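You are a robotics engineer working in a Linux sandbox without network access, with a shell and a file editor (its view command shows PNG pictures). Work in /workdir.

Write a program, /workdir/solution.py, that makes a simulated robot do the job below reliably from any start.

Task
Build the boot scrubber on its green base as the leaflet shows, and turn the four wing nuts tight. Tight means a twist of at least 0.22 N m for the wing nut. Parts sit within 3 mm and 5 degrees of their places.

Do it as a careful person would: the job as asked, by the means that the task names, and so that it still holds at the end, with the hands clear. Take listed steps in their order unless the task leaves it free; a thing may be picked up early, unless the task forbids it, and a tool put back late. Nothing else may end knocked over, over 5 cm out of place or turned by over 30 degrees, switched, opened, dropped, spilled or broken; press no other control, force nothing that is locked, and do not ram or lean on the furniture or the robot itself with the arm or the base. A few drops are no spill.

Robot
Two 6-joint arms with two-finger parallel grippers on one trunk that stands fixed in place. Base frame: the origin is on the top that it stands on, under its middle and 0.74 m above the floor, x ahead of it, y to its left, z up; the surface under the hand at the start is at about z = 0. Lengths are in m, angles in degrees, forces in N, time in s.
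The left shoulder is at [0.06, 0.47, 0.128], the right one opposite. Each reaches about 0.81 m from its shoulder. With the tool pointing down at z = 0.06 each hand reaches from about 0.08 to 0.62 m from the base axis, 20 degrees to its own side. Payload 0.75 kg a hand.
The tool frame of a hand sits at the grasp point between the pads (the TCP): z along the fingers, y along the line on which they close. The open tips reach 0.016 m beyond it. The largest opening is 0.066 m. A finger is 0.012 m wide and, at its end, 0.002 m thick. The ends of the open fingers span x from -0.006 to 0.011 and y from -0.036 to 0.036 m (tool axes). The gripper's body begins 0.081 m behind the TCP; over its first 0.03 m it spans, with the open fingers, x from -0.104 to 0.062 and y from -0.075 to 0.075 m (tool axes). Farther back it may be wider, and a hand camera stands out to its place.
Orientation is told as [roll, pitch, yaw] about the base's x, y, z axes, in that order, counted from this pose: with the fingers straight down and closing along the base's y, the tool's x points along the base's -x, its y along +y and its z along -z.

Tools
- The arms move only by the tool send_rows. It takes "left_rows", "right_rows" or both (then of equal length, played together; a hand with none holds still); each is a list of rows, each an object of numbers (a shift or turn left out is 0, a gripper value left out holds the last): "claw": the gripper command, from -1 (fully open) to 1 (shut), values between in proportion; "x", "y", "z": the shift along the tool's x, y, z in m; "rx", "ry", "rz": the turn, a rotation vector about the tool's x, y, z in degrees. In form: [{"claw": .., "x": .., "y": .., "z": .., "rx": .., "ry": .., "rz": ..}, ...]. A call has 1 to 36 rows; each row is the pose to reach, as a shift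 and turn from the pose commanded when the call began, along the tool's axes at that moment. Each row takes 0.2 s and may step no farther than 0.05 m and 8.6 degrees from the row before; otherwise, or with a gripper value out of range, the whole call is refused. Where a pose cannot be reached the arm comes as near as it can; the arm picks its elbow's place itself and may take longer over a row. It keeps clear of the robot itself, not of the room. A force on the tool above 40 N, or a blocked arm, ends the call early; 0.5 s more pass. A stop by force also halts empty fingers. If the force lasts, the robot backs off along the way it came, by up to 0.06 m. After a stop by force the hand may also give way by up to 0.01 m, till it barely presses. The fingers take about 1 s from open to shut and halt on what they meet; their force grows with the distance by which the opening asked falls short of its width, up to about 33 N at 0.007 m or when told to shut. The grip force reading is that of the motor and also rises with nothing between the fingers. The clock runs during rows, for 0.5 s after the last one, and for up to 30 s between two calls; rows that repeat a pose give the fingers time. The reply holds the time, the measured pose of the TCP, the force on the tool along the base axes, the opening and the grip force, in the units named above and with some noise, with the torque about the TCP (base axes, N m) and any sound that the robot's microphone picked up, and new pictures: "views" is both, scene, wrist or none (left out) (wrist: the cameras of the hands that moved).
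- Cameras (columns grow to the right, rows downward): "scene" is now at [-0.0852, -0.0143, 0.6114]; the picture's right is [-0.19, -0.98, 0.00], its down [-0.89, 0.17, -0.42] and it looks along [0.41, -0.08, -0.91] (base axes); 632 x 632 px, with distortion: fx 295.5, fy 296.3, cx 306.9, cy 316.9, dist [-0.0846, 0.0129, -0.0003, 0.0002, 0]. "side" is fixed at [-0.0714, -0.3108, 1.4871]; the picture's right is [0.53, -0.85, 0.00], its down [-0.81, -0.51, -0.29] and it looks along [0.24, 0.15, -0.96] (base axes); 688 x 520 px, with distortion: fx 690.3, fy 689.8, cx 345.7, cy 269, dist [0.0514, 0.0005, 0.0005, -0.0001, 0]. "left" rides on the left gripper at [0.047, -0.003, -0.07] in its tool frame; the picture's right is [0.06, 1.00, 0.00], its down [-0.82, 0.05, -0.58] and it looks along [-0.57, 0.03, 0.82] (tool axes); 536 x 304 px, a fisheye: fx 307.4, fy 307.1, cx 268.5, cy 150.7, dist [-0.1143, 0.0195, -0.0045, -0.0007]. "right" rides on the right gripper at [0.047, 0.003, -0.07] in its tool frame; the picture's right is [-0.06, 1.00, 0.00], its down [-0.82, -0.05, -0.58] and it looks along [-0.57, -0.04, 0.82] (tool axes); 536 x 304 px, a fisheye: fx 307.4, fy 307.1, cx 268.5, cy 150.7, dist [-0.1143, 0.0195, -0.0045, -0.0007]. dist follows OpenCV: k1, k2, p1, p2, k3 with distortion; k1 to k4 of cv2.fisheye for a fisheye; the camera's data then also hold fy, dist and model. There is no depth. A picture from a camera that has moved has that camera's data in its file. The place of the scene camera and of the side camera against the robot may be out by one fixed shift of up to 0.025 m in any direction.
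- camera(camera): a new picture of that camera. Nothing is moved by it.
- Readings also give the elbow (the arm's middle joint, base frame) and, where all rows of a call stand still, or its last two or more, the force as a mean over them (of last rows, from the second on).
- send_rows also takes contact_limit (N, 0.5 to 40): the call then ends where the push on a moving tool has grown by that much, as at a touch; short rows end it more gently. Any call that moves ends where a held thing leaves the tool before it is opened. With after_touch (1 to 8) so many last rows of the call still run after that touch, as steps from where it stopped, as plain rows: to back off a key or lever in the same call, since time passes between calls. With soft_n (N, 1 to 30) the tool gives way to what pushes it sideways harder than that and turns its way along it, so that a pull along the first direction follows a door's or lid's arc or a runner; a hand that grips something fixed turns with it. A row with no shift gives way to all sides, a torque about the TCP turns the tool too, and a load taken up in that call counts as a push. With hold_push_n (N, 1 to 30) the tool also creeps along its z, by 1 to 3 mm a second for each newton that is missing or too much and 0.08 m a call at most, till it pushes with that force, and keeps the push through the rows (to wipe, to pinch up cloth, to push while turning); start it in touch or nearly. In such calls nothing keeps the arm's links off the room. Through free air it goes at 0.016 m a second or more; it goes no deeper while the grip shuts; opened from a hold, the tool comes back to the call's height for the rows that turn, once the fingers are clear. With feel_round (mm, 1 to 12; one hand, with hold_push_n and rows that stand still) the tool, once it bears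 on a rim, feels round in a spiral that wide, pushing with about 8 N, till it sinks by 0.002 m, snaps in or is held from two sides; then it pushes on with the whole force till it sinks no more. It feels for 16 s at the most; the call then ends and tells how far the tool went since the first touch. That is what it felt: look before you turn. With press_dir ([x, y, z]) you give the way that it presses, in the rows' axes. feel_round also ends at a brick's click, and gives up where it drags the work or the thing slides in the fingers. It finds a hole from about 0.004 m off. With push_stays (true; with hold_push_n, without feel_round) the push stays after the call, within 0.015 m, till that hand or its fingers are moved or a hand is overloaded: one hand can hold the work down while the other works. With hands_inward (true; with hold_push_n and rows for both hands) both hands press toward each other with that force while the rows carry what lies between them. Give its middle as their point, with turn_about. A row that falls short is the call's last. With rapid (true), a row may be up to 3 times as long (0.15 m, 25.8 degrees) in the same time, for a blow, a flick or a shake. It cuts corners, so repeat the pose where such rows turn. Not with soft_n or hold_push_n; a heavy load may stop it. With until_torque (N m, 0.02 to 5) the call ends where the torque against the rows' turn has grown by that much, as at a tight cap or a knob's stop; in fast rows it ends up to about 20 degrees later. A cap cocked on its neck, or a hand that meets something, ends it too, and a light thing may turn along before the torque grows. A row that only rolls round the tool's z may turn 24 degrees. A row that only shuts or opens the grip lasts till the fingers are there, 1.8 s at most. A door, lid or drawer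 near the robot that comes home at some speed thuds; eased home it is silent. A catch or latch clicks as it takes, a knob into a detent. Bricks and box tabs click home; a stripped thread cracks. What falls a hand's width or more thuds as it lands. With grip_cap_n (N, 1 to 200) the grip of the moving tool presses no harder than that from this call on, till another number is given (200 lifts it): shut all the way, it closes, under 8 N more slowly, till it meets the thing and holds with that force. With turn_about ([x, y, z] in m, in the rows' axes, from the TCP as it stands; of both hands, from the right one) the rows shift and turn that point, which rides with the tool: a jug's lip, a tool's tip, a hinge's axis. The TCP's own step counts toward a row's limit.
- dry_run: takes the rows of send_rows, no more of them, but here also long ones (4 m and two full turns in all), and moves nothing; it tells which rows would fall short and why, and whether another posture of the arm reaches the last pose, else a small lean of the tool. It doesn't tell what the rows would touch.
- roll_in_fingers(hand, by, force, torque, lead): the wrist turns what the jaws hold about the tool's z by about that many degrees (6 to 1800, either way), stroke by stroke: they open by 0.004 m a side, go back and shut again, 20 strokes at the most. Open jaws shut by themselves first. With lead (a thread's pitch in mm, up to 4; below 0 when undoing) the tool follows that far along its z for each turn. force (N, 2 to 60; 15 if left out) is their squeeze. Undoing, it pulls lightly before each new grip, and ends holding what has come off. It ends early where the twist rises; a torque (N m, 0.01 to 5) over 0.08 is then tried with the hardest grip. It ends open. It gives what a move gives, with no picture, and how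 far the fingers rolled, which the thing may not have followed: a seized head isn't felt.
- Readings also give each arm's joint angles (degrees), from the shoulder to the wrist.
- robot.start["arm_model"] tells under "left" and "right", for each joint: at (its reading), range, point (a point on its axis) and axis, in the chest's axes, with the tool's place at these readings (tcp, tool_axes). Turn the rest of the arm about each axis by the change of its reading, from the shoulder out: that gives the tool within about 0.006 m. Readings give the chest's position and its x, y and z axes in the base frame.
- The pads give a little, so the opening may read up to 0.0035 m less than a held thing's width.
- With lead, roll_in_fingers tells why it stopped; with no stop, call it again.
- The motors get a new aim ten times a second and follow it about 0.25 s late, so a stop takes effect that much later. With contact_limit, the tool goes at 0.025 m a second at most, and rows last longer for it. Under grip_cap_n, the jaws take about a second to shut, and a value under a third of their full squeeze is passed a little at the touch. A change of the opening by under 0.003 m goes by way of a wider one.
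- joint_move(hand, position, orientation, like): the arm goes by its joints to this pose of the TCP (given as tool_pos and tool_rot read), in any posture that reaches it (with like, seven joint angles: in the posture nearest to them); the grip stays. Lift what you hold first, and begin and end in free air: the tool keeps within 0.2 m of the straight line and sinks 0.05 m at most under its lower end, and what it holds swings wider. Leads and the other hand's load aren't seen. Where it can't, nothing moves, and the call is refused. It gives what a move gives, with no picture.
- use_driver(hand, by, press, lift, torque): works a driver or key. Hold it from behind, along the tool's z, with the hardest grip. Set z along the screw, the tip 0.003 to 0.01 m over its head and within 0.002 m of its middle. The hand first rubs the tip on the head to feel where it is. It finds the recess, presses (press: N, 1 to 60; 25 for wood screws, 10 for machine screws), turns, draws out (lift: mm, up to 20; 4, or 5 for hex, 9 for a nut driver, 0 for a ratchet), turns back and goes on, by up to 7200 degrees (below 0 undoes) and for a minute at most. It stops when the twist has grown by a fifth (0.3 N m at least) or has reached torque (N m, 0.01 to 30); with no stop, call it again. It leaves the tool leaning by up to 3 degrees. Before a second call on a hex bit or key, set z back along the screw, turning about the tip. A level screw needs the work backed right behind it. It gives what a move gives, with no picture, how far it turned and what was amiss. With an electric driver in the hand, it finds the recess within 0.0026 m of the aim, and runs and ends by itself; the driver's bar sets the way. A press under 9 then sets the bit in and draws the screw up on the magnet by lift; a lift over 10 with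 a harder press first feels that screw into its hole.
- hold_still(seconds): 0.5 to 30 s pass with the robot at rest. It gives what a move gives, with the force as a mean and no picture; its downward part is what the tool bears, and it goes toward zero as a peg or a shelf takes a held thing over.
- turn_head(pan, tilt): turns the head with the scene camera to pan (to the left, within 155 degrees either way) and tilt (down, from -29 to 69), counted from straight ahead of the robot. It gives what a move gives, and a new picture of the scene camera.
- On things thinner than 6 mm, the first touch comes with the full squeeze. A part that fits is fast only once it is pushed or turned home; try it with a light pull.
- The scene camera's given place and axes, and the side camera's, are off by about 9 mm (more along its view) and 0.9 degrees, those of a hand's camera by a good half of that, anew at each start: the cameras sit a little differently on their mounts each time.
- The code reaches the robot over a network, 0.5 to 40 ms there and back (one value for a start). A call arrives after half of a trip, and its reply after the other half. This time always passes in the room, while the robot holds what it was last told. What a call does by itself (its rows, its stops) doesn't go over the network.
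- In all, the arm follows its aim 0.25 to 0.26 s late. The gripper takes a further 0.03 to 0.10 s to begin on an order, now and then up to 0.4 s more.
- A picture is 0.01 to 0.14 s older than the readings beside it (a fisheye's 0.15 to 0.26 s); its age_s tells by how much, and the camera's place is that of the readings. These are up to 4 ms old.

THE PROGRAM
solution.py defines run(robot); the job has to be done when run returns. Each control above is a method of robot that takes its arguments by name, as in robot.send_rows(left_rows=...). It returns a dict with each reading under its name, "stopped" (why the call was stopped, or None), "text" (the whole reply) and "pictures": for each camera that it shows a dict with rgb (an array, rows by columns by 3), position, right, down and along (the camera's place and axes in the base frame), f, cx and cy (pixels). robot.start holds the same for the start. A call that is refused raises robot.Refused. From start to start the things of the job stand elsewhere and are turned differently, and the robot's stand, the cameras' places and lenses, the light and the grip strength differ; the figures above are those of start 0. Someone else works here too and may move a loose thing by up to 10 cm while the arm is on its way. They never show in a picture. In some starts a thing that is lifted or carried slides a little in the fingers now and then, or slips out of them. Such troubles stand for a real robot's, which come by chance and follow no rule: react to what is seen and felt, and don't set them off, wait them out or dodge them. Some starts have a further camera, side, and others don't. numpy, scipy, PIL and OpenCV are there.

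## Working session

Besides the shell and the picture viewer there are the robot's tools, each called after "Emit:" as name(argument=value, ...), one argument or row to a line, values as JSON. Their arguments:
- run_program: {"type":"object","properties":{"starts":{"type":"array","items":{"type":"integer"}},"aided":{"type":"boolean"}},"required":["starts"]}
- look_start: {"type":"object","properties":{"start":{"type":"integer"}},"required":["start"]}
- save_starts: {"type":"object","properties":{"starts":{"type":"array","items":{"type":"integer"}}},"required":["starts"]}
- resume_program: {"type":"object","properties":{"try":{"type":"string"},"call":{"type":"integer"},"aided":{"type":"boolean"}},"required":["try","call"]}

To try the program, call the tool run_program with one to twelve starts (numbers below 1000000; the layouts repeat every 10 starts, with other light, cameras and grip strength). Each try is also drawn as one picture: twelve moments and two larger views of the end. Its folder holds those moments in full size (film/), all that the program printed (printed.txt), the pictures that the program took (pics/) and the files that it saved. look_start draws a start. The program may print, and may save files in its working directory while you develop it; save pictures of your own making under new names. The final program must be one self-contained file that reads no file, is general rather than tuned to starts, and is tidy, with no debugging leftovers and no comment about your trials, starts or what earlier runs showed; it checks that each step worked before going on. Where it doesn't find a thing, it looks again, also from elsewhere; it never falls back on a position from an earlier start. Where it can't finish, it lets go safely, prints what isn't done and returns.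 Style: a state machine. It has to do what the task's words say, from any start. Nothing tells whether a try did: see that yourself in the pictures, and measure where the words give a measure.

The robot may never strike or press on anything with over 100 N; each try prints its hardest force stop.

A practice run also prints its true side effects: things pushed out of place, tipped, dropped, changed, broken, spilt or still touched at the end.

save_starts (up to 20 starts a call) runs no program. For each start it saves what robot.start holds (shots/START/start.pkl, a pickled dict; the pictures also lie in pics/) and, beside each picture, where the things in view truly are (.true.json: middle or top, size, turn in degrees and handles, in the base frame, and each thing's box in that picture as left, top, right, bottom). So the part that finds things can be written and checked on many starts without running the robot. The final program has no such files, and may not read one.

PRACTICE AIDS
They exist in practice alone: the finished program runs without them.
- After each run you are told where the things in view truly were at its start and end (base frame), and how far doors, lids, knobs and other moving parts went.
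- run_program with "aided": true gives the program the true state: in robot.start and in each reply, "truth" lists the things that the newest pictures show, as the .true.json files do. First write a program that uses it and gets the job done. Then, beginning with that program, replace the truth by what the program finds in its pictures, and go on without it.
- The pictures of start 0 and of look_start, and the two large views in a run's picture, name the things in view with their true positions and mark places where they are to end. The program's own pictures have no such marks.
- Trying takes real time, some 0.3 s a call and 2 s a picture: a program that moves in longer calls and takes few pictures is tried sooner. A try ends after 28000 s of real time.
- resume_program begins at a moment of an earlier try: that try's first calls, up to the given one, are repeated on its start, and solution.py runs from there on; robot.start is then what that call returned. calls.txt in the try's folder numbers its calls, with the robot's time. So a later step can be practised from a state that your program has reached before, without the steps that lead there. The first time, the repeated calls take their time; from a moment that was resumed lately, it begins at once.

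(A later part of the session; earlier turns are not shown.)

```bash
cd /workdir; cat src/j_cell.py src/k_plan.py
```

```text
# ---------------------------------------------------------------- both arms and the head at the bench

SURVEY_PANS, SURVEY_TILT = (38, 0, -38), 55
SLIP = 10 * DEG


def pointing(position, heading, tilt=0.0):
    """A tool pose whose camera looks toward the heading, with the fingers leaning that way by the tilt."""
    return pose(position, turn(Z * heading) @ turn(-Y * tilt) @ DOWN)


def backed_off(tool, distance=0.055):
    return tool @ pose(-Z * distance)


def whitener(covariance, shift, tilt):
    """Weights for a measured pose, with the least doubt that its covariance does not show."""
    return np.linalg.inv(np.linalg.cholesky(covariance + np.diag(np.repeat([shift, tilt], 3) ** 2)))


class Cell:
    def __init__(self, robot):
        self.robot, self.bench = robot, Bench()
        self.arms = [Arm(robot, side) for side in SHOULDERS]
        self.held = {}

    def other(self, arm):
        return self.arms[arm is self.arms[0]]

    def moving_bodies(self, arm, joints, opening=None):
        bodies = arm.bodies(joints, opening)[3:]
        if arm in self.held:
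            part, in_hand = self.held[arm]
            tool = tool_pose(arm.side, joints)
            bodies += [Body(part.solids, tool @ pose(PAD, turn(Y * slip)) @ pose(-PAD) @ in_hand)
                       for slip in (-SLIP, SLIP)]
        return bodies

    def obstacles(self, arm, without=None):
        without = self.held[arm][0] if arm in self.held else without
        return self.bench.bodies(without) + ROOM + arm.bodies()[:1]

    def lift_off(self, arm):
        """Lifts the held part off the table, and away from an arm's foot if it lies close to one."""
        part, in_hand = self.held[arm]
        lifted = raised(backed_off(arm.tool, 0.05), 0.015)
        away = np.concatenate([part.corners() - shoulder for shoulder in SHOULDERS.values()]) * (1, 1, 0)
        away = away[norm(away).argmin()]
        slanting = pose(unit(away) * 0.035) @ lifted
        if norm(away) < 0.135 and arm.reaches(slanting):
            crowd = Crowd(self.bench.bodies(part))
            if all(crowd.clearance([Body(part.solids, tool @ in_hand), *finger_bodies(tool, arm.opening)]) > 2 * MM
                   for tool in between(arm.tool, slanting, (0.2, 0.4, 0.6, 0.8))):
                lifted = slanting
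        return arm.glide(lifted, 0.06)

    def route(self, arm, goal, opening=None):
        """Waypoints to the goal's joints that keep clear of everything, or None."""
        fixed, other = Crowd(self.obstacles(arm)), Crowd(self.other(arm).bodies())

        def room(joints):
            bodies = self.moving_bodies(arm, joints, opening)
            return min(fixed.clearance(bodies, 0.012), other.clearance(bodies, 0.03) - 0.018)

        def clear(start, end):
            fractions = np.linspace(0, 1, int(abs(end - start)[:3].max() / (3 * DEG)
                                              + abs(end - start)[3:].max() / (20 * DEG)) + 3)[1:-1]
            return all(room(start + (end - start) * fraction) >= least for fraction in fractions)

        def lifted(joints, height, reach):
            tool = tool_pose(arm.side, joints)
            outward = (tool[:3, 3] - SHOULDERS[arm.side]) * (1, 1, 0)
            spot = SHOULDERS[arm.side] * (1, 1, 0) + unit(outward) * min(norm(outward), reach)
            return joints_for(arm.side, pose(spot + Z * max(height, tool[2, 3]), tool[:3, :3]))

        least = min(0.011, room(arm.joints) - MM, max(room(goal) - MM, 2 * MM))
        detours = [[]] + [[lifted(end, height, reach) for end in (arm.joints, goal)]
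                          for height, reach in ((0.22, 0.5), (0.27, 0.4), (0.27, 0.28))]
        for detour in detours:
            points = [arm.joints, *detour, goal]
            if not np.isnan(points).any() and room(goal) >= least and all(map(clear, points, points[1:])):
                return points[1:]
        return None

    def travel(self, arm, tool, opening=None):
        goal = joints_for(arm.side, tool)
        if not arm.reaches(tool, 0):
            raise Setback("a pose is out of reach")
        route = self.route(arm, goal, opening)
        if route is None and not self.is_parked(self.other(arm)):
            self.park(self.other(arm))
            route = self.route(arm, goal, opening)
        if route is None:
            raise Setback("no clear way for the %s arm" % arm.side)
        if arm.swing(route, opening=opening):
            raise Setback("the %s arm was stopped on its way" % arm.side)

    def rest_pose(self, arm, variant=0):
        outward = np.sign(SHOULDERS[arm.side][1])
        heading, reach = ((95, 0.25), (15, 0.22))[variant]
        spot = SHOULDERS[arm.side] * (1, 1, 0) + turn(Z * outward * heading * DEG) @ X * reach
        return pointing(spot + Z * (0.2, 0.27)[variant], outward * heading * DEG)

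    def is_parked(self, arm, variant=0):
        return norm(arm.tool[:3, 3] - self.rest_pose(arm, variant)[:3, 3]) < 0.04

    def park(self, arm, variant=0):
        if not self.is_parked(arm, variant):
            route = self.route(arm, joints_for(arm.side, self.rest_pose(arm, variant)))
            if route is None or arm.swing(route):
                raise Setback("the %s arm cannot get out of the way" % arm.side)

    def head_view(self, pan, tilt=SURVEY_TILT):
        view = View(self.robot.turn_head(pan=pan, tilt=tilt)["pictures"]["scene"])
        view.screens = [body for arm in self.arms for body in arm.bodies()]
        return view

    def lose(self, arm):
        """Notes that the held part is left where it is: it may have fallen there, and lie in any way."""
        part, in_hand = self.held.pop(arm)
        part.frame, arm.load = flattened(arm.tool @ in_hand), 0.0
        self.bench.upset.add(part.kind)

    def withdraw(self, arm):
        """Loosens the fingers unless they carry a part, and raises the hand out of whatever it is near."""
        if arm in self.held and (arm.opening < EMPTY or not arm.shut):
            self.lose(arm)
        if arm not in self.held and arm.opening < WIDE_OPEN - 0.012:
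            arm.set_opening(arm.opening + 0.008)
        for _ in range(9):
            if Crowd(self.obstacles(arm)).clearance(self.moving_bodies(arm, arm.joints)) > 0.015:
                break
            ways = (raised(arm.tool, 0.02), backed_off(arm.tool, 0.02), arm.leaned(raised(arm.tool, 0.02)))
            way = next(filter(arm.reaches, ways), None)
            if way is None:
                break
            before = arm.tool
            arm.glide(way, 0.03, free=False, contact_limit=22)
            if arm in self.held and norm(gap(arm.tool, before)[:3]) < 0.01:
                self.lose(arm)
                arm.set_opening(arm.opening + 0.008)

    def survey(self, variant=0):
        """Looks over the whole table with the head."""
        for arm in self.arms:
            self.park(arm, variant)
        views = [self.head_view(pan) for pan in SURVEY_PANS]
        if share(np.concatenate([self.bench.place_head(view) for view in views])) < 0.35:
            self.follow_base(views[1])
            for view in views:
                self.bench.place_head(view)
        if not self.bench.leaflet:
            self.bench.find_leaflet(views)
        self.bench.take_stock(views)

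    def follow_base(self, view):
        """Finds a base that has been moved: roughly with the head, then with a hand's camera."""
        bench = self.bench
        view.frame = pose(view.given[:3, 3] + bench.head_shift, view.given[:3, :3] @ bench.head_turn)
        bench.track_base(view, 0.11, 4 * MM)
        arm = min(self.arms, key=lambda arm: norm(SHOULDERS[arm.side] - bench.base.frame[:3, 3]))
        if not (self.go_and_see(arm, bench.base, bench.bodies(), (0.36, 0.42, 0.48), (48, 62, 76))
                and bench.track_base(arm.look(), 0.012, 1.5 * MM) > 0.4):
            raise Setback("the base is lost")

    def comb_table(self, kinds):
        """Looks over the table, patch by patch, with the hands' cameras till a part of the kinds shows."""
        patches = np.array(list(itertools.product((0.16, 0.36, 0.56), np.arange(-0.6, 0.61, 0.2), [0.0])))
        for patch in patches[np.argsort(norm(patches - self.bench.base.frame[:3, 3] - 0.2 * X))]:
            arm = self.arms[int(patch[1] < 0)]
            crowd = Crowd(self.obstacles(arm))
            tools = [tool for tool in self.viewpoints(arm, patch, (0.3, 0.36), (75, 60, 45), range(-90, 91, 30), 25 * DEG)
                     if crowd.clearance(self.moving_bodies(arm, joints_for(arm.side, tool), WIDE_OPEN), 0.04) >= 0.04]
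            if tools:
                try:
                    self.travel(arm, tools[len(tools) // 6], WIDE_OPEN)
                except Setback:
                    continue
                self.bench.take_stock([arm.look()], whole_table=False)
                if any(map(self.bench.loose, kinds)):
                    return

    def viewpoints(self, arm, target, distances, elevations, headings, sight=27 * DEG):
        """Reachable tool poses whose camera sees the target; headings count from the arm's own."""
        outward = target - SHOULDERS[arm.side]
        for distance, elevation, heading in itertools.product(distances, elevations, headings):
            tool = pointing((0, 0, 0), np.arctan2(outward[1], outward[0]) + heading * DEG,
                            (90 - elevation) * DEG - sight)
            tool[:3, 3] = target - carry(tool, arm.mount[:3, 3] + distance * (turn(-Y * sight) @ Z))
            if arm.reaches(tool, 7 * DEG):
                yield tool

    def go_and_see(self, arm, body, scene, distances, elevations, keep_off=(), then=None, also=np.zeros((0, 3)),
                   tried=()):
        """Takes the hand's camera to where it sees as much of the body's outline as it can."""
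        corners = np.r_[body.corners(), also]
        target = (corners.min(0) + corners.max(0)) / 2
        tools = [tool for sight in (18, 31)
                 for tool in self.viewpoints(arm, target, distances, elevations, range(-120, 121, 24), sight * DEG)]
        promises = []
        for tool in tools + [arm.tool]:
            view = arm.imagine(tool)
            pixels = view.project(corners)
            fresh = all(norm(unit(view.eye - target) - unit(carry(old, arm.mount[:3, 3]) - target)) > 0.35
                        for old in tried)
            if fresh and view.shows(pixels, 14).all():
                delay = arm.effort(tool) + (0 if then is None else arm.effort(tool, joints_for(arm.side, then)))
                promises.append((np.sqrt(norm(np.ptp(pixels, axis=0))) * np.exp(-delay / 30), tool))
        fixed, moving = Crowd(self.obstacles(arm)), Crowd(keep_off)
        merits = []
        for promise, tool in sorted(promises, key=lambda pair: -pair[0]):
            bodies = self.moving_bodies(arm, joints_for(arm.side, tool), WIDE_OPEN)
            if min(moving.clearance(bodies, 0.035) - 0.015, fixed.clearance(bodies, 0.02)) > 0.019:
                edges = Edges(arm.imagine(tool), body, scene, 8)
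                merits.append((promise * (edges.weight.sum() / edges.whole) ** 2, tool))
                if len(merits) >= 16:
                    break
        for _, tool in sorted(merits, key=lambda pair: -pair[0])[:3]:
            if arm.effort(tool) < 0.01 and arm.opening > WIDE_OPEN - 3 * MM:
                return True
            route = self.route(arm, joints_for(arm.side, tool), WIDE_OPEN)
            if route is not None:
                return not arm.swing(route, opening=WIDE_OPEN)
        return False

    def sight_fingers(self, arm):
        """Finds where the hand's camera sits by looking at its own fingertips. True if they were seen."""
        sightings = []
        for opening in (0.008, 0.036, WIDE_OPEN):
            arm.send([arm.aim] * 3, opening)
            view = arm.look()
            view.frame, view.screens = arm.given_mount, []
            tips = finger_bodies(pose(), arm.opening, FINGER_TIPS)
            sightings += [(view, tip, tips) for tip in tips]
        nudge = best_nudge(sightings, view.frame, (0.012, 0.012, 0.018, 0, 0, 0), (0.7 * MM, 0.7 * MM, 2 * MM, 1, 1, 1))
        belief = Belief([view for view, _, _ in sightings[::2]], np.array([4, 4, 8]) * MM, 0.45 * DEG)
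        belief.apply(gap(inverse(nudge @ view.frame) @ view.frame, pose()))
        if share(fit(sightings, [belief], (7, 5, 4, 3, 2, 2))) < 0.35:
            return False
        arm.mount = view.frame
        arm.finger_sighting = view.frame, whitener(belief.covariance, 0.15 * MM, 0.05 * DEG)
        return True

    def sight_base(self, arm):
        """Measures the hand's camera against the base, for the adjustment."""
        base, view = self.bench.base, arm.look()
        if len(arm.base_sightings) < 2:
            yaws = yaw_of(base.frame) + np.arange(-16, 17, 1) * DEG
            score, frame = Ground([view], base.frame[:3, 3], 0.35).best(BASE_PATTERN, FEET, yaws=yaws)
            if score < 0.3:
                return False
            view.frame = base.frame @ inverse(frame) @ view.frame
            view.screens = finger_bodies(view.frame @ inverse(arm.mount), arm.opening)
        belief = Belief([view] + view.screens, 0.03, 5 * DEG)
        support = fit([(view, base, self.bench.bodies())], [belief], (14, 10, 6, 4, 3, 2))
        if share(support) < 0.45:
            return False
        arm.base_sightings.append((arm.reading, inverse(base.frame) @ view.frame,
                                   whitener(belief.covariance, 0.3 * MM, 0.05 * DEG)))
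        return True

    def adjust(self):
        """Finds the joints' offsets, the cameras' mounts and the base's place that suit all sightings."""
        base = self.bench.base
        guess = np.r_[base.frame[:2, 3], FEET, yaw_of(base.frame)]

        def misfit(values):
            terms = [(values[:4] - guess) / (0.03, 0.03, 0.7 * MM, 3 * DEG)]
            for arm, (offsets, shift) in zip(self.arms, values[4:].reshape(2, 2, 6)):
                mount, weights = arm.finger_sighting
                terms += [offsets / (np.repeat([1.5, 4.5], 3) * DEG), weights @ shift]
                for reading, seen, weights in arm.base_sightings:
                    camera = tool_pose(arm.side, reading + offsets) @ mount @ nudged(pose(), shift)
                    terms.append(weights @ gap(inverse(flat_pose(*values[:4]) @ seen) @ camera, pose()))
            return np.concatenate(terms)

        start = np.r_[guess, np.concatenate([np.r_[arm.calibration, np.zeros(6)] for arm in self.arms])]
        best = least_squares(misfit, start, x_scale=MM, max_nfev=6)
        best = least_squares(misfit, best.x, x_scale=MM, max_nfev=6, loss="soft_l1", f_scale=2)
        moved = flat_pose(*best.x[:4]) @ inverse(base.frame)
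        for body in self.bench.bodies():
            body.frame = moved @ body.frame
        for arm, (offsets, shift) in zip(self.arms, best.x[4:].reshape(2, 2, 6)):
            arm.calibration, arm.mount = offsets, arm.finger_sighting[0] @ nudged(pose(), shift)
        return np.sqrt(np.mean(best.fun ** 2))

    def calibrate(self, arm, wanted=5):
        """Looks at the base from postures that differ as much as they can."""
        target, arm.base_sightings = self.bench.base.frame[:3, 3] + Z * 0.04, []
        crowd = Crowd(self.obstacles(arm))
        tools = [tool for tool in self.viewpoints(arm, target, (0.29, 0.35), (48, 62, 76), range(-120, 121, 20))
                 if crowd.clearance(self.moving_bodies(arm, joints_for(arm.side, tool)), 0.05) >= 0.05]
        postures = np.array([joints_for(arm.side, tool) for tool in tools]) * (2, 2, 2, 1, 1, 0.6)
        novelty = -norm(postures - postures.mean(0))
        for attempt in range(min(len(tools), wanted + 4)):
            choice = novelty.argmax()
            distance = norm(postures - postures[choice])
            novelty = np.minimum(novelty, distance) if attempt else distance
            try:
                self.travel(arm, tools[choice])
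            except Setback:
                continue
            if self.sight_base(arm) and len(arm.base_sightings) <= 2:
                self.adjust()
            if len(arm.base_sightings) >= wanted:
                break
        self.park(arm)
        return len(arm.base_sightings) >= 3


# ---------------------------------------------------------------- choosing the next move

FIRST_TWIST, LAST_TWIST = -140 * DEG, 150 * DEG


class Move:
    """One arm takes a part with a grip to a target pose: a seat on the base, or a spot on the table."""

    def __init__(self, arm, part, grip, target, seat=None, clearing=None, pull=None):
        """`clearing` is a part that this one lies in the way of. With a `pull` it is only drawn that way."""
        self.arm, self.part, self.grip, self.target, self.seat = arm, part, grip, target, seat
        self.clearing, self.pull = clearing, pull


def release_opening(grip):
    return grip.width + 4 * MM


class Planner:
    def __init__(self, cell):
        self.cell, self.bench = cell, cell.bench
        self.failed_grips = []

    def hand_room(self, arm, crowd, tools, opening):
        """The least room that the hand has at the poses; below zero if one is out of reach."""
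        palms = np.array([backed_off(tool, 0.1)[:3, 3] for tool in tools]) - SHOULDERS[arm.side]
        if not all(map(arm.reaches, tools)) or ((norm(palms[:, :2]) < 0.175) & (palms[:, 2] < 0.03)).any():
            return -1.0
        return min(crowd.clearance(arm.bodies(joints_for(arm.side, tool), opening)[3:], 8 * MM) for tool in tools)

    def can_take(self, arm, crowd, frame, grip):
        tool = frame @ grip.tool
        if any(norm(gap(tool, failed) * (1, 1, 1, 0.1, 0.1, 0.1)) < 0.012 for failed in self.failed_grips):
            return False
        return self.hand_room(arm, crowd, [tool, backed_off(tool)], grip.opening) > 2.5 * MM

    def hover_height(self, kind, target):
        """How far over its seat a part is brought before it is lowered."""
        return max(kind.peg, 0.05) + 0.014 + FEET - target[2, 3]

    def seatings(self, arm, kind, grip, crowd):
        """Where the arm can set a part held with the grip: (cost, seat, target), best first."""
        found = []
        for seat, spin in itertools.product(self.bench.free_seats(kind), kind.turns):
            target = self.bench.seat_frame(kind, seat) @ spin
            tools = [raised(target @ grip.tool, height) for height in (0, self.hover_height(kind, target))]
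            if kind is NUT:
                tools = [arm.leaned(tool) for tool in tools]
            if arm.reaches(tools[0]) and arm.reaches(raised(tools[1], 0.01 * (kind is not NUT))):
                joints = joints_for(arm.side, tools[1])
                stretch = max(0, 45 * DEG - joints[2]) / (10 * DEG)
                twist = joints[5] - arm.offsets[5] - (FIRST_TWIST if kind is NUT else 0)
                found.append((stretch + abs(twist) / (90 * DEG), seat, target, tools))
        for cost, seat, target, tools in sorted(found, key=lambda entry: entry[0]):
            room = self.hand_room(arm, crowd, tools, release_opening(grip))
            if room > (3 * MM if kind is SPACER else 0):
                return cost, seat, target
        return None

    def direct_grips(self, kind):
        return [grip for grip in kind.grips if grip.tilt <= (0 if kind is NUT else 17 * DEG)]

    def direct(self, parts, arms):
        """The best move that takes one of the parts straight to a seat, or None."""
        best = (np.inf, None)
        for part, arm in itertools.product(parts, arms):
            crowd = Crowd(self.cell.obstacles(arm, part))
            for grip in self.direct_grips(part.kind) if part.upright else ():
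                tool = part.frame @ grip.tool
                if grip.cost >= best[0] or not arm.reaches(tool):
                    continue
                cost = grip.cost + abs(joints_for(arm.side, tool)[5]) / (150 * DEG)
                if cost < best[0] and self.can_take(arm, crowd, part.frame, grip):
                    seating = self.seatings(arm, part.kind, grip, crowd)
                    if seating and cost + seating[0] < best[0]:
                        best = cost + seating[0], Move(arm, part, grip, seating[2], seating[1])
        return best[1]

    def spot_for(self, arm, part, grip, onward=True, away_from=None):
        """A pose on the table where the arm can put the part, and from where it can go on to a seat."""
        crowds = {each: Crowd(self.cell.obstacles(each, part)) for each in self.cell.arms}
        things = Crowd(self.bench.bodies(part) + ROOM[1:] + [each.bodies()[0] for each in self.cell.arms])
        takers = [(each, hold) for each in self.cell.arms for hold in self.direct_grips(part.kind)[:12]
                  if onward and self.seatings(each, part.kind, hold, crowds[each])]
        spots, room = self.bench.free_spots()
        stretch = [norm(spots - SHOULDERS[each.side]) for each in {arm, *(each for each, _ in takers[:1])}]
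        cost = np.maximum(np.max(stretch, 0), 0.42) + 0.2 * norm(spots - part.frame[:3, 3]) - np.minimum(room, 0.08)
        if away_from is not None:
            cost += norm(spots - away_from.frame[:3, 3]) < 0.2
        lean = pose(rotation=turn(X * grip.lean))
        lean = raised(lean, -Body(part.solids, lean).corners()[:, 2].min())
        tool = lean @ grip.tool
        for spot in spots[np.argsort(cost)[:70 if part.upright else 250]]:
            frames = [flat_pose(*spot, yaw) for yaw in np.arange(0, 360, 22.5) * DEG]
            frames = [frame for frame in frames if arm.reaches(frame @ tool, 5 * DEG)]
            for frame in sorted(frames, key=lambda frame: abs(joints_for(arm.side, frame @ tool)[3:] * (1, 0, 1)).sum()):
                if (things.clearance([Body(part.solids, frame), Body(part.solids, frame @ lean)], 0.02) >= 0.018
                        and self.can_take(arm, crowds[arm], frame @ lean, grip)
                        and (not onward or any(each.reaches(frame @ hold.tool, 9 * DEG)
                                               and self.can_take(each, crowds[each], frame, hold)
                                               for each, hold in takers))):
                    return frame @ lean
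        return None

    def relay(self, parts, arms, clearing=None):
        """A move that brings one of the parts to a better place on the table, or None."""
        takes = [(grip.cost + abs(joints_for(arm.side, part.frame @ grip.tool)[5]) / (150 * DEG), arm, part, grip)
                 for part, arm in itertools.product(parts, arms) for grip in part.grips
                 if arm.reaches(part.frame @ grip.tool)]
        crowds = {(arm, part): Crowd(self.cell.obstacles(arm, part)) for part in parts for arm in arms}
        possible = (take[1:] for take in sorted(takes, key=lambda take: take[0])
                    if self.can_take(take[1], crowds[take[1:3]], take[2].frame, take[3]))
        for arm, part, grip in itertools.islice(possible, 4):
            target = self.spot_for(arm, part, grip, clearing is None, clearing)
            if target is None and not part.upright:
                target = self.spot_for(arm, part, grip, False)
            if target is not None:
                return Move(arm, part, grip, target, clearing=clearing)
        return None

    def clear_way(self, parts, arms):
        """A move that takes away a loose part which keeps the hands from one of the parts, or None."""
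        for part, other in itertools.product(parts, self.bench.parts):
            if other is not part and other.seat is None and Crowd([other]).clearance([part], 0.06) < 0.06:
                crowds = {arm: Crowd([body for body in self.cell.obstacles(arm, part) if body is not other])
                          for arm in arms}
                if any(arm.reaches(part.frame @ grip.tool) and self.can_take(arm, crowds[arm], part.frame, grip)
                       for arm in arms for grip in part.grips):
                    move = self.relay([other], self.cell.arms, part)
                    if move:
                        return move
        return None

    def drag(self, parts, arms):
        """A move that draws one end of a part, which lies too far away to be gripped, toward a shoulder."""
        for length, part, arm in itertools.product((0.09, 0.06, 0.035), parts, arms):
            if not part.upright or norm(part.frame[:2, 3] - SHOULDERS[arm.side][:2]) < 0.55:
                continue
            crowd, things = Crowd(self.cell.obstacles(arm, part)), Crowd(self.bench.bodies(part) + ROOM[1:])
            for grip in sorted(part.kind.draws, key=lambda grip: grip.tilt):
                tool = part.frame @ grip.tool
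                pull = -unit(tool[:3, 2] * (1, 1, 0)) * length
                end = np.sign(grip.tool[0, 3]) * abs(part.kind.holes).max()
                pivot = pose(carry(part.frame, -0.6 * end * X))
                swing = np.cross(part.frame[:3, 0], pull)[2] / (1.6 * end)
                frames = [pivot @ flat_pose(0, 0, 0, swing * done) @ inverse(pivot) @ part.frame for done in (0.5, 1)]
                if (self.hand_room(arm, crowd, [raised(tool, 0.04), tool, pose(pull) @ tool], 0) > MM
                        and things.clearance([Body(part.solids, frame) for frame in frames], 0.01) > 5 * MM):
                    return Move(arm, part, grip, frames[1], pull=pull)
        return None

    def best_move(self, parts, arms, clearing=None):
        """Parts close to the base go first: what is built there would soon be in the hand's way."""
        if clearing is not None:
            return self.relay(parts, arms, clearing)
        close = [part for part in parts if Crowd([self.bench.base]).clearance([part], 0.05) < 0.05]
        ways = [(way, close) for way in (self.direct, self.relay) if len(close) < len(parts)]
        ways += [(way, parts) for way in (self.direct, self.relay, self.clear_way, self.drag)]
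        return next(filter(None, (way(some, arms) for way, some in ways)), None)
```

```bash
cd /workdir; sed -n 1,270p src/m_job.py
```

```text
# ---------------------------------------------------------------- the job, as a state machine

MOST_SETBACKS, MOST_TRIES, MOST_STROKES = 9, 6, 26
PITCH, TIGHT = 1.25 * MM, 0.38


class Builder:
    """Each state is a method that does one step, checks it and returns the next state.

    get_ready -> choose -> inspect -> grasp -> bring -> align -> insert -> lower -> verify -> choose ...
    A wing nut goes insert -> start_nut -> run_down <-> tighten -> verify. A part that no arm can take
    straight to its seat goes grasp -> lay_down, or inspect -> draw_near. A Setback leads to recover."""

    def __init__(self, robot):
        self.cell = Cell(robot)
        self.bench, self.arms, self.planner = self.cell.bench, self.cell.arms, Planner(self.cell)
        self.ready, self.move, self.surveyed_for = False, None, None
        self.watching = False
        self.setbacks = self.searches = self.detours = self.tries = 0
        self.nut_grip, self.running_torques = None, []

    def run(self):
        state = self.get_ready
        while state:
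            state = self.advance(state)

    def advance(self, state):
        try:
            return state()
        except (Setback, self.cell.robot.Refused, ValueError) as setback:
            print("setback in %s: %s" % (state.__name__, setback))
            self.setbacks += 1
            if state == self.finish:
                return self.report
            return self.recover if self.setbacks < MOST_SETBACKS else self.give_up

    # -- getting ready and choosing

    def get_ready(self):
        cell, bench = self.cell, self.bench
        for arm in self.arms:
            cell.park(arm, self.setbacks % 2)
            if arm.finger_sighting is None and not cell.sight_fingers(arm):
                raise Setback("the fingers were not seen")
        views = [cell.head_view(pan + 7 * self.setbacks * (-1) ** self.setbacks) for pan in (0, -38, 38)]
        if not bench.find_base(views[0]):
            raise Setback("the base was not found")
        seen = inverse(bench.base.frame) @ views[0].frame
        bench.learn_head(views[0])
        for view in views[1:]:
            bench.place_head(view)
        bench.find_leaflet(views)
        for arm in self.arms:
            if not cell.calibrate(arm):
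                raise Setback("the %s arm could not be calibrated" % arm.side)
        cell.adjust()
        views[0].frame, bench.leaflet = bench.base.frame @ seen, []
        bench.learn_head(views[0])
        self.ready, self.setbacks = True, 0
        return self.choose

    def wanted_kinds(self):
        """The kinds of part that the leaflet's present step still needs."""
        wanted = ([kind for kind in step if self.bench.free_seats(kind)] for step in STEPS)
        return next(filter(None, wanted), [])

    def choose(self):
        kinds = self.wanted_kinds()
        for arm in self.arms:
            arm.correct()
        if not kinds:
            return self.finish
        if kinds[0] not in (self.surveyed_for or ()):
            self.cell.survey()
            self.surveyed_for = kinds
        self.detours += 1
        if self.detours > 12:
            self.detours = 0
            raise Setback("no part gets to its seat")
        self.move = self.planner.best_move([part for kind in kinds for part in self.bench.loose(kind)], self.arms)
        return self.inspect if self.move else self.search

    def search(self):
        """Looks for parts from other places: with the arms parked elsewhere, then with the hands' cameras."""
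        kinds = self.wanted_kinds()
        self.searches += 1
        if self.searches % 3 == 1:
            self.cell.survey(1)
        elif self.searches % 3 == 2:
            for part in [part for kind in kinds for part in self.bench.loose(kind)]:
                self.bench.rule_out(part)
            self.bench.upset.update(kinds)
            self.cell.comb_table(kinds)
        else:
            self.bench.ruled_out.clear()
            self.planner.failed_grips.clear()
            raise Setback("no %s is found that can be taken" % kinds[0].name)
        return self.choose

    # -- taking a part

    def inspect(self):
        """Measures the chosen part with the hand that is to take it."""
        arm, part, other = self.move.arm, self.move.part, self.cell.other(self.move.arm)
        distances = (0.16, 0.2, 0.25, 0.32) if len(part.kind.holes) == 1 else (0.2, 0.25, 0.3, 0.35, 0.42)
        if Crowd(other.bodies()).clearance([part], 0.25) < 0.25:
            self.cell.park(other)
        tried = []
        while len(tried) < 2:
            if self.cell.go_and_see(arm, part, self.bench.bodies(), distances, (48, 62, 76), other.bodies(),
                                    part.frame @ self.move.grip.tool, tried=tried):
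                if self.bench.pinpoint(arm.look(), part, 0.03):
                    self.move = self.planner.best_move([part], [arm], self.move.clearing)
                    if self.move is None or self.move.part is not part:
                        return self.choose
                    return self.grasp if self.move.pull is None else self.draw_near
                tried.append(arm.tool)
            elif self.cell.is_parked(other):
                break
            else:
                self.cell.park(other)
        self.bench.rule_out(part)
        if part.kind is not NUT:
            self.surveyed_for = None
        return self.choose

    def grasp(self):
        arm, part, grip = self.move.arm, self.move.part, self.move.grip
        self.cell.travel(arm, backed_off(part.frame @ grip.tool), grip.opening)
        if not self.bench.still_there(arm.look(), part):
            raise Setback("the %s has been moved" % part.kind.name)
        tool = part.frame @ grip.tool
        self.planner.failed_grips.append(tool)
        arm.glide(backed_off(tool, 0.04), 0.05)
        arm.settle(backed_off(tool, 0.04), PAD[None], 1.5 * MM)
        if arm.glide(backed_off(tool, 0.005), 0.03, contact_limit=20):
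            raise Setback("the fingers met something")
        arm.glide(tool, 0.015)
        if arm.miss(tool, PAD[None]) > 5 * MM or arm.settle(tool, PAD[None], 0.9 * MM, 3) > 2.6 * MM:
            raise Setback("the fingers did not get down")
        if not -min(4.5 * MM, 0.6 * grip.width) < arm.set_opening(0) - grip.width < 2.5 * MM:
            raise Setback("the fingers did not close on the " + part.kind.name)
        self.planner.failed_grips.pop()
        self.cell.held[arm] = part, self.pinched(inverse(arm.tool) @ part.frame)
        arm.load, self.tries, self.watching = part.kind.mass, 0, False
        if self.move.seat is not None and self.threaded():
            return self.lower
        self.cell.lift_off(arm)
        self.check_hold()
        return self.lay_down if self.move.seat is None else self.bring

    def pinched(self, in_hand):
        """The nearest pose that flat fingers allow the held part: it can only slide and rock between them."""
        slip = gap(pose(-PAD) @ in_hand @ self.move.grip.tool @ pose(PAD), pose())
        slip *= (1, 0, 1, 0, 1, self.move.part.kind is NUT)
        return pose(PAD) @ nudged(pose(), slip) @ pose(-PAD) @ inverse(self.move.grip.tool)

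    def check_hold(self):
        if self.move.arm.opening < EMPTY or not self.move.arm.shut:
            raise Setback("the %s has slipped out" % self.move.part.kind.name)

    def tool_for(self, height):
        """The tool's pose that has the held part at the given height over its target."""
        arm = self.move.arm
        tool = raised(self.move.target, height) @ inverse(self.cell.held[arm][1])
        return arm.leaned(tool) if self.move.part.kind is NUT else tool

    def follow_hand(self):
        """Notes where the held part is now; returns its step from the target."""
        part, in_hand = self.cell.held[self.move.arm]
        part.frame = self.move.arm.tool @ in_hand
        return gap(part.frame, self.move.target)

    def let_go(self, opening):
        arm = self.move.arm
        del self.cell.held[arm]
        self.move.part.frame = self.move.target
        arm.set_opening(opening)
        arm.load = 0.0

    def lay_down(self):
        arm, part, grip = self.move.arm, self.move.part, self.move.grip
        self.cell.travel(arm, self.tool_for(0.06))
        self.check_hold()
        if not arm.glide(self.tool_for(0.005), 0.03, free=False, contact_limit=20):
            arm.glide(self.tool_for(-0.001 * part.upright), 0.015, free=False)
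        self.let_go(grip.opening if part.upright else grip.width + 7 * MM)
        part.frame = flattened(part.frame)
        arm.glide(backed_off(arm.tool, 0.06), 0.06)
        return self.choose

    def draw_near(self):
        """Reaches over the part with shut fingers and draws it across the table."""
        arm, part = self.move.arm, self.move.part
        tool = part.frame @ self.move.grip.tool
        self.cell.travel(arm, raised(tool, 0.04), 0.0)
        arm.glide(raised(tool, 0.015), 0.03)
        arm.settle(raised(tool, 0.015), PAD[None], 2 * MM)
        arm.glide(tool, 0.015, free=False, contact_limit=15)
        arm.glide(pose(self.move.pull) @ tool, 0.025, free=False, contact_limit=20)
        arm.glide(raised(arm.tool, 0.05), 0.05)
        part.frame, self.surveyed_for = self.move.target, None
        return self.choose

    # -- setting a part on its pegs

    def peg_top(self):
        """The height over its seat at which the held part meets the pegs."""
        return self.move.part.kind.peg + self.bench.base.frame[2, 3] - self.move.target[2, 3]

    def bring(self):
        """Carries the part to well above its seat, and has the other hand's camera watch the place."""
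        arm, part, target = self.move.arm, self.move.part, self.move.target
        lever = norm(carry(self.cell.held[arm][1], Body(part.solids, pose()).corners()) - PAD).max()
        high = self.tool_for(self.planner.hover_height(part.kind, target) + 1.3 * lever * SLIP)
        inward = unit((SHOULDERS[arm.side] - high[:3, 3]) * (1, 1, 0))
        stages = [pose(inward * distance) @ high for distance in np.arange(0, 0.1, 0.01)]
        self.cell.travel(arm, next((stage for margin in (5, 2, 0) for stage in stages
                                    if arm.reaches(stage, margin * DEG)), high))
        self.check_hold()
        self.follow_hand()
        twists = np.arange(0, 360, 45) * DEG if part.kind is NUT else [0]
        way = [body for tool in (self.tool_for(0), self.tool_for(self.peg_top()), arm.tool) if arm.reaches(tool, 0)
               for twist in twists
               for body in arm.bodies(joints_for(arm.side, tool) + np.eye(6)[5] * twist, WIDE_OPEN)[2:]]
        other = self.cell.other(arm)
        self.watching = self.cell.go_and_see(other, part, self.bench.bodies() + arm.bodies(),
                                             (0.2, 0.25, 0.3, 0.36, 0.44), (22, 33, 44), way + [part],
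                                             also=Body(part.solids, target).corners())
        if not self.watching:
            self.cell.park(other)
        return self.align

    def look_at_work(self):
        """Pictures of the work from both hands, each with the things that it may show."""
        arm = self.move.arm
        views = [arm.look()] + ([self.cell.other(arm).look()] if self.watching else [])
        return list(zip(views, [self.bench.bodies(), self.bench.bodies() + arm.bodies()]))

    def landmarks(self):
        """The base and the parts that the present one is to rest on."""
        level = self.move.target[2, 3]
        return [self.bench.base] + [part for part in self.bench.seated()
                                    if abs(part.corners()[:, 2].max() - level) < 2 * MM
                                    and norm(part.frame[:3, 3] - self.move.target[:3, 3]) < 0.1]

    def measure_held(self, search=False):
        """Measures the held part against the base with both hands' cameras; returns how well it fits."""
        self.check_hold()
        arm, part, landmarks = self.move.arm, self.move.part, self.landmarks()
        arm.correct()
        self.cell.held[arm] = part, self.pinched(self.cell.held[arm][1])
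        (own, _), *others = sights = self.look_at_work()
        self.follow_hand()
        for view, scene in others:
            fit([(view, body, scene) for body in landmarks], [Belief([view], 1 * MM, 0.2 * DEG)], (4, 3, 2))
        pad, sightings = arm.tool @ pose(PAD - Z * 4 * MM), [(view, part, scene) for view, scene in sights]
        if search and part.kind is NUT:
            search_pose(sightings, pad, (0.005, 0, 0.004, 0, 12 * DEG, 40 * DEG), (MM, 1, MM, 1, 4 * DEG, 4 * DEG))
        elif search:
            search_pose(sightings, pad, (0.014, 0, 0.008, 0, 18 * DEG, 0), (2 * MM, 1, 1.6 * MM, 1, 1.2 * DEG, 1))
        spin = 6 if part.kind is NUT else 0.3
        beliefs = [Belief([own, part, *own.screens], 0.8 * MM, 0.2 * DEG, pad),
                   Belief([part], np.array([3, 0.3, 2]) * MM, np.array([0.5, 3, spin]) * DEG, pad),
                   *(Belief([view], 0.5 * MM, 0.1 * DEG) for view, _ in others)]
        sightings += [(view, body, scene) for view, scene in sights for body in landmarks]
        support = fit(sightings, beliefs, (6, 4, 3, 2))
        if support[len(sights):, 1].sum() > 40 and share(support[len(sights):]) < 0.3:
            raise Setback("the base is not where it was")
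        arm.correct(own.frame @ inverse(arm.mount))
```

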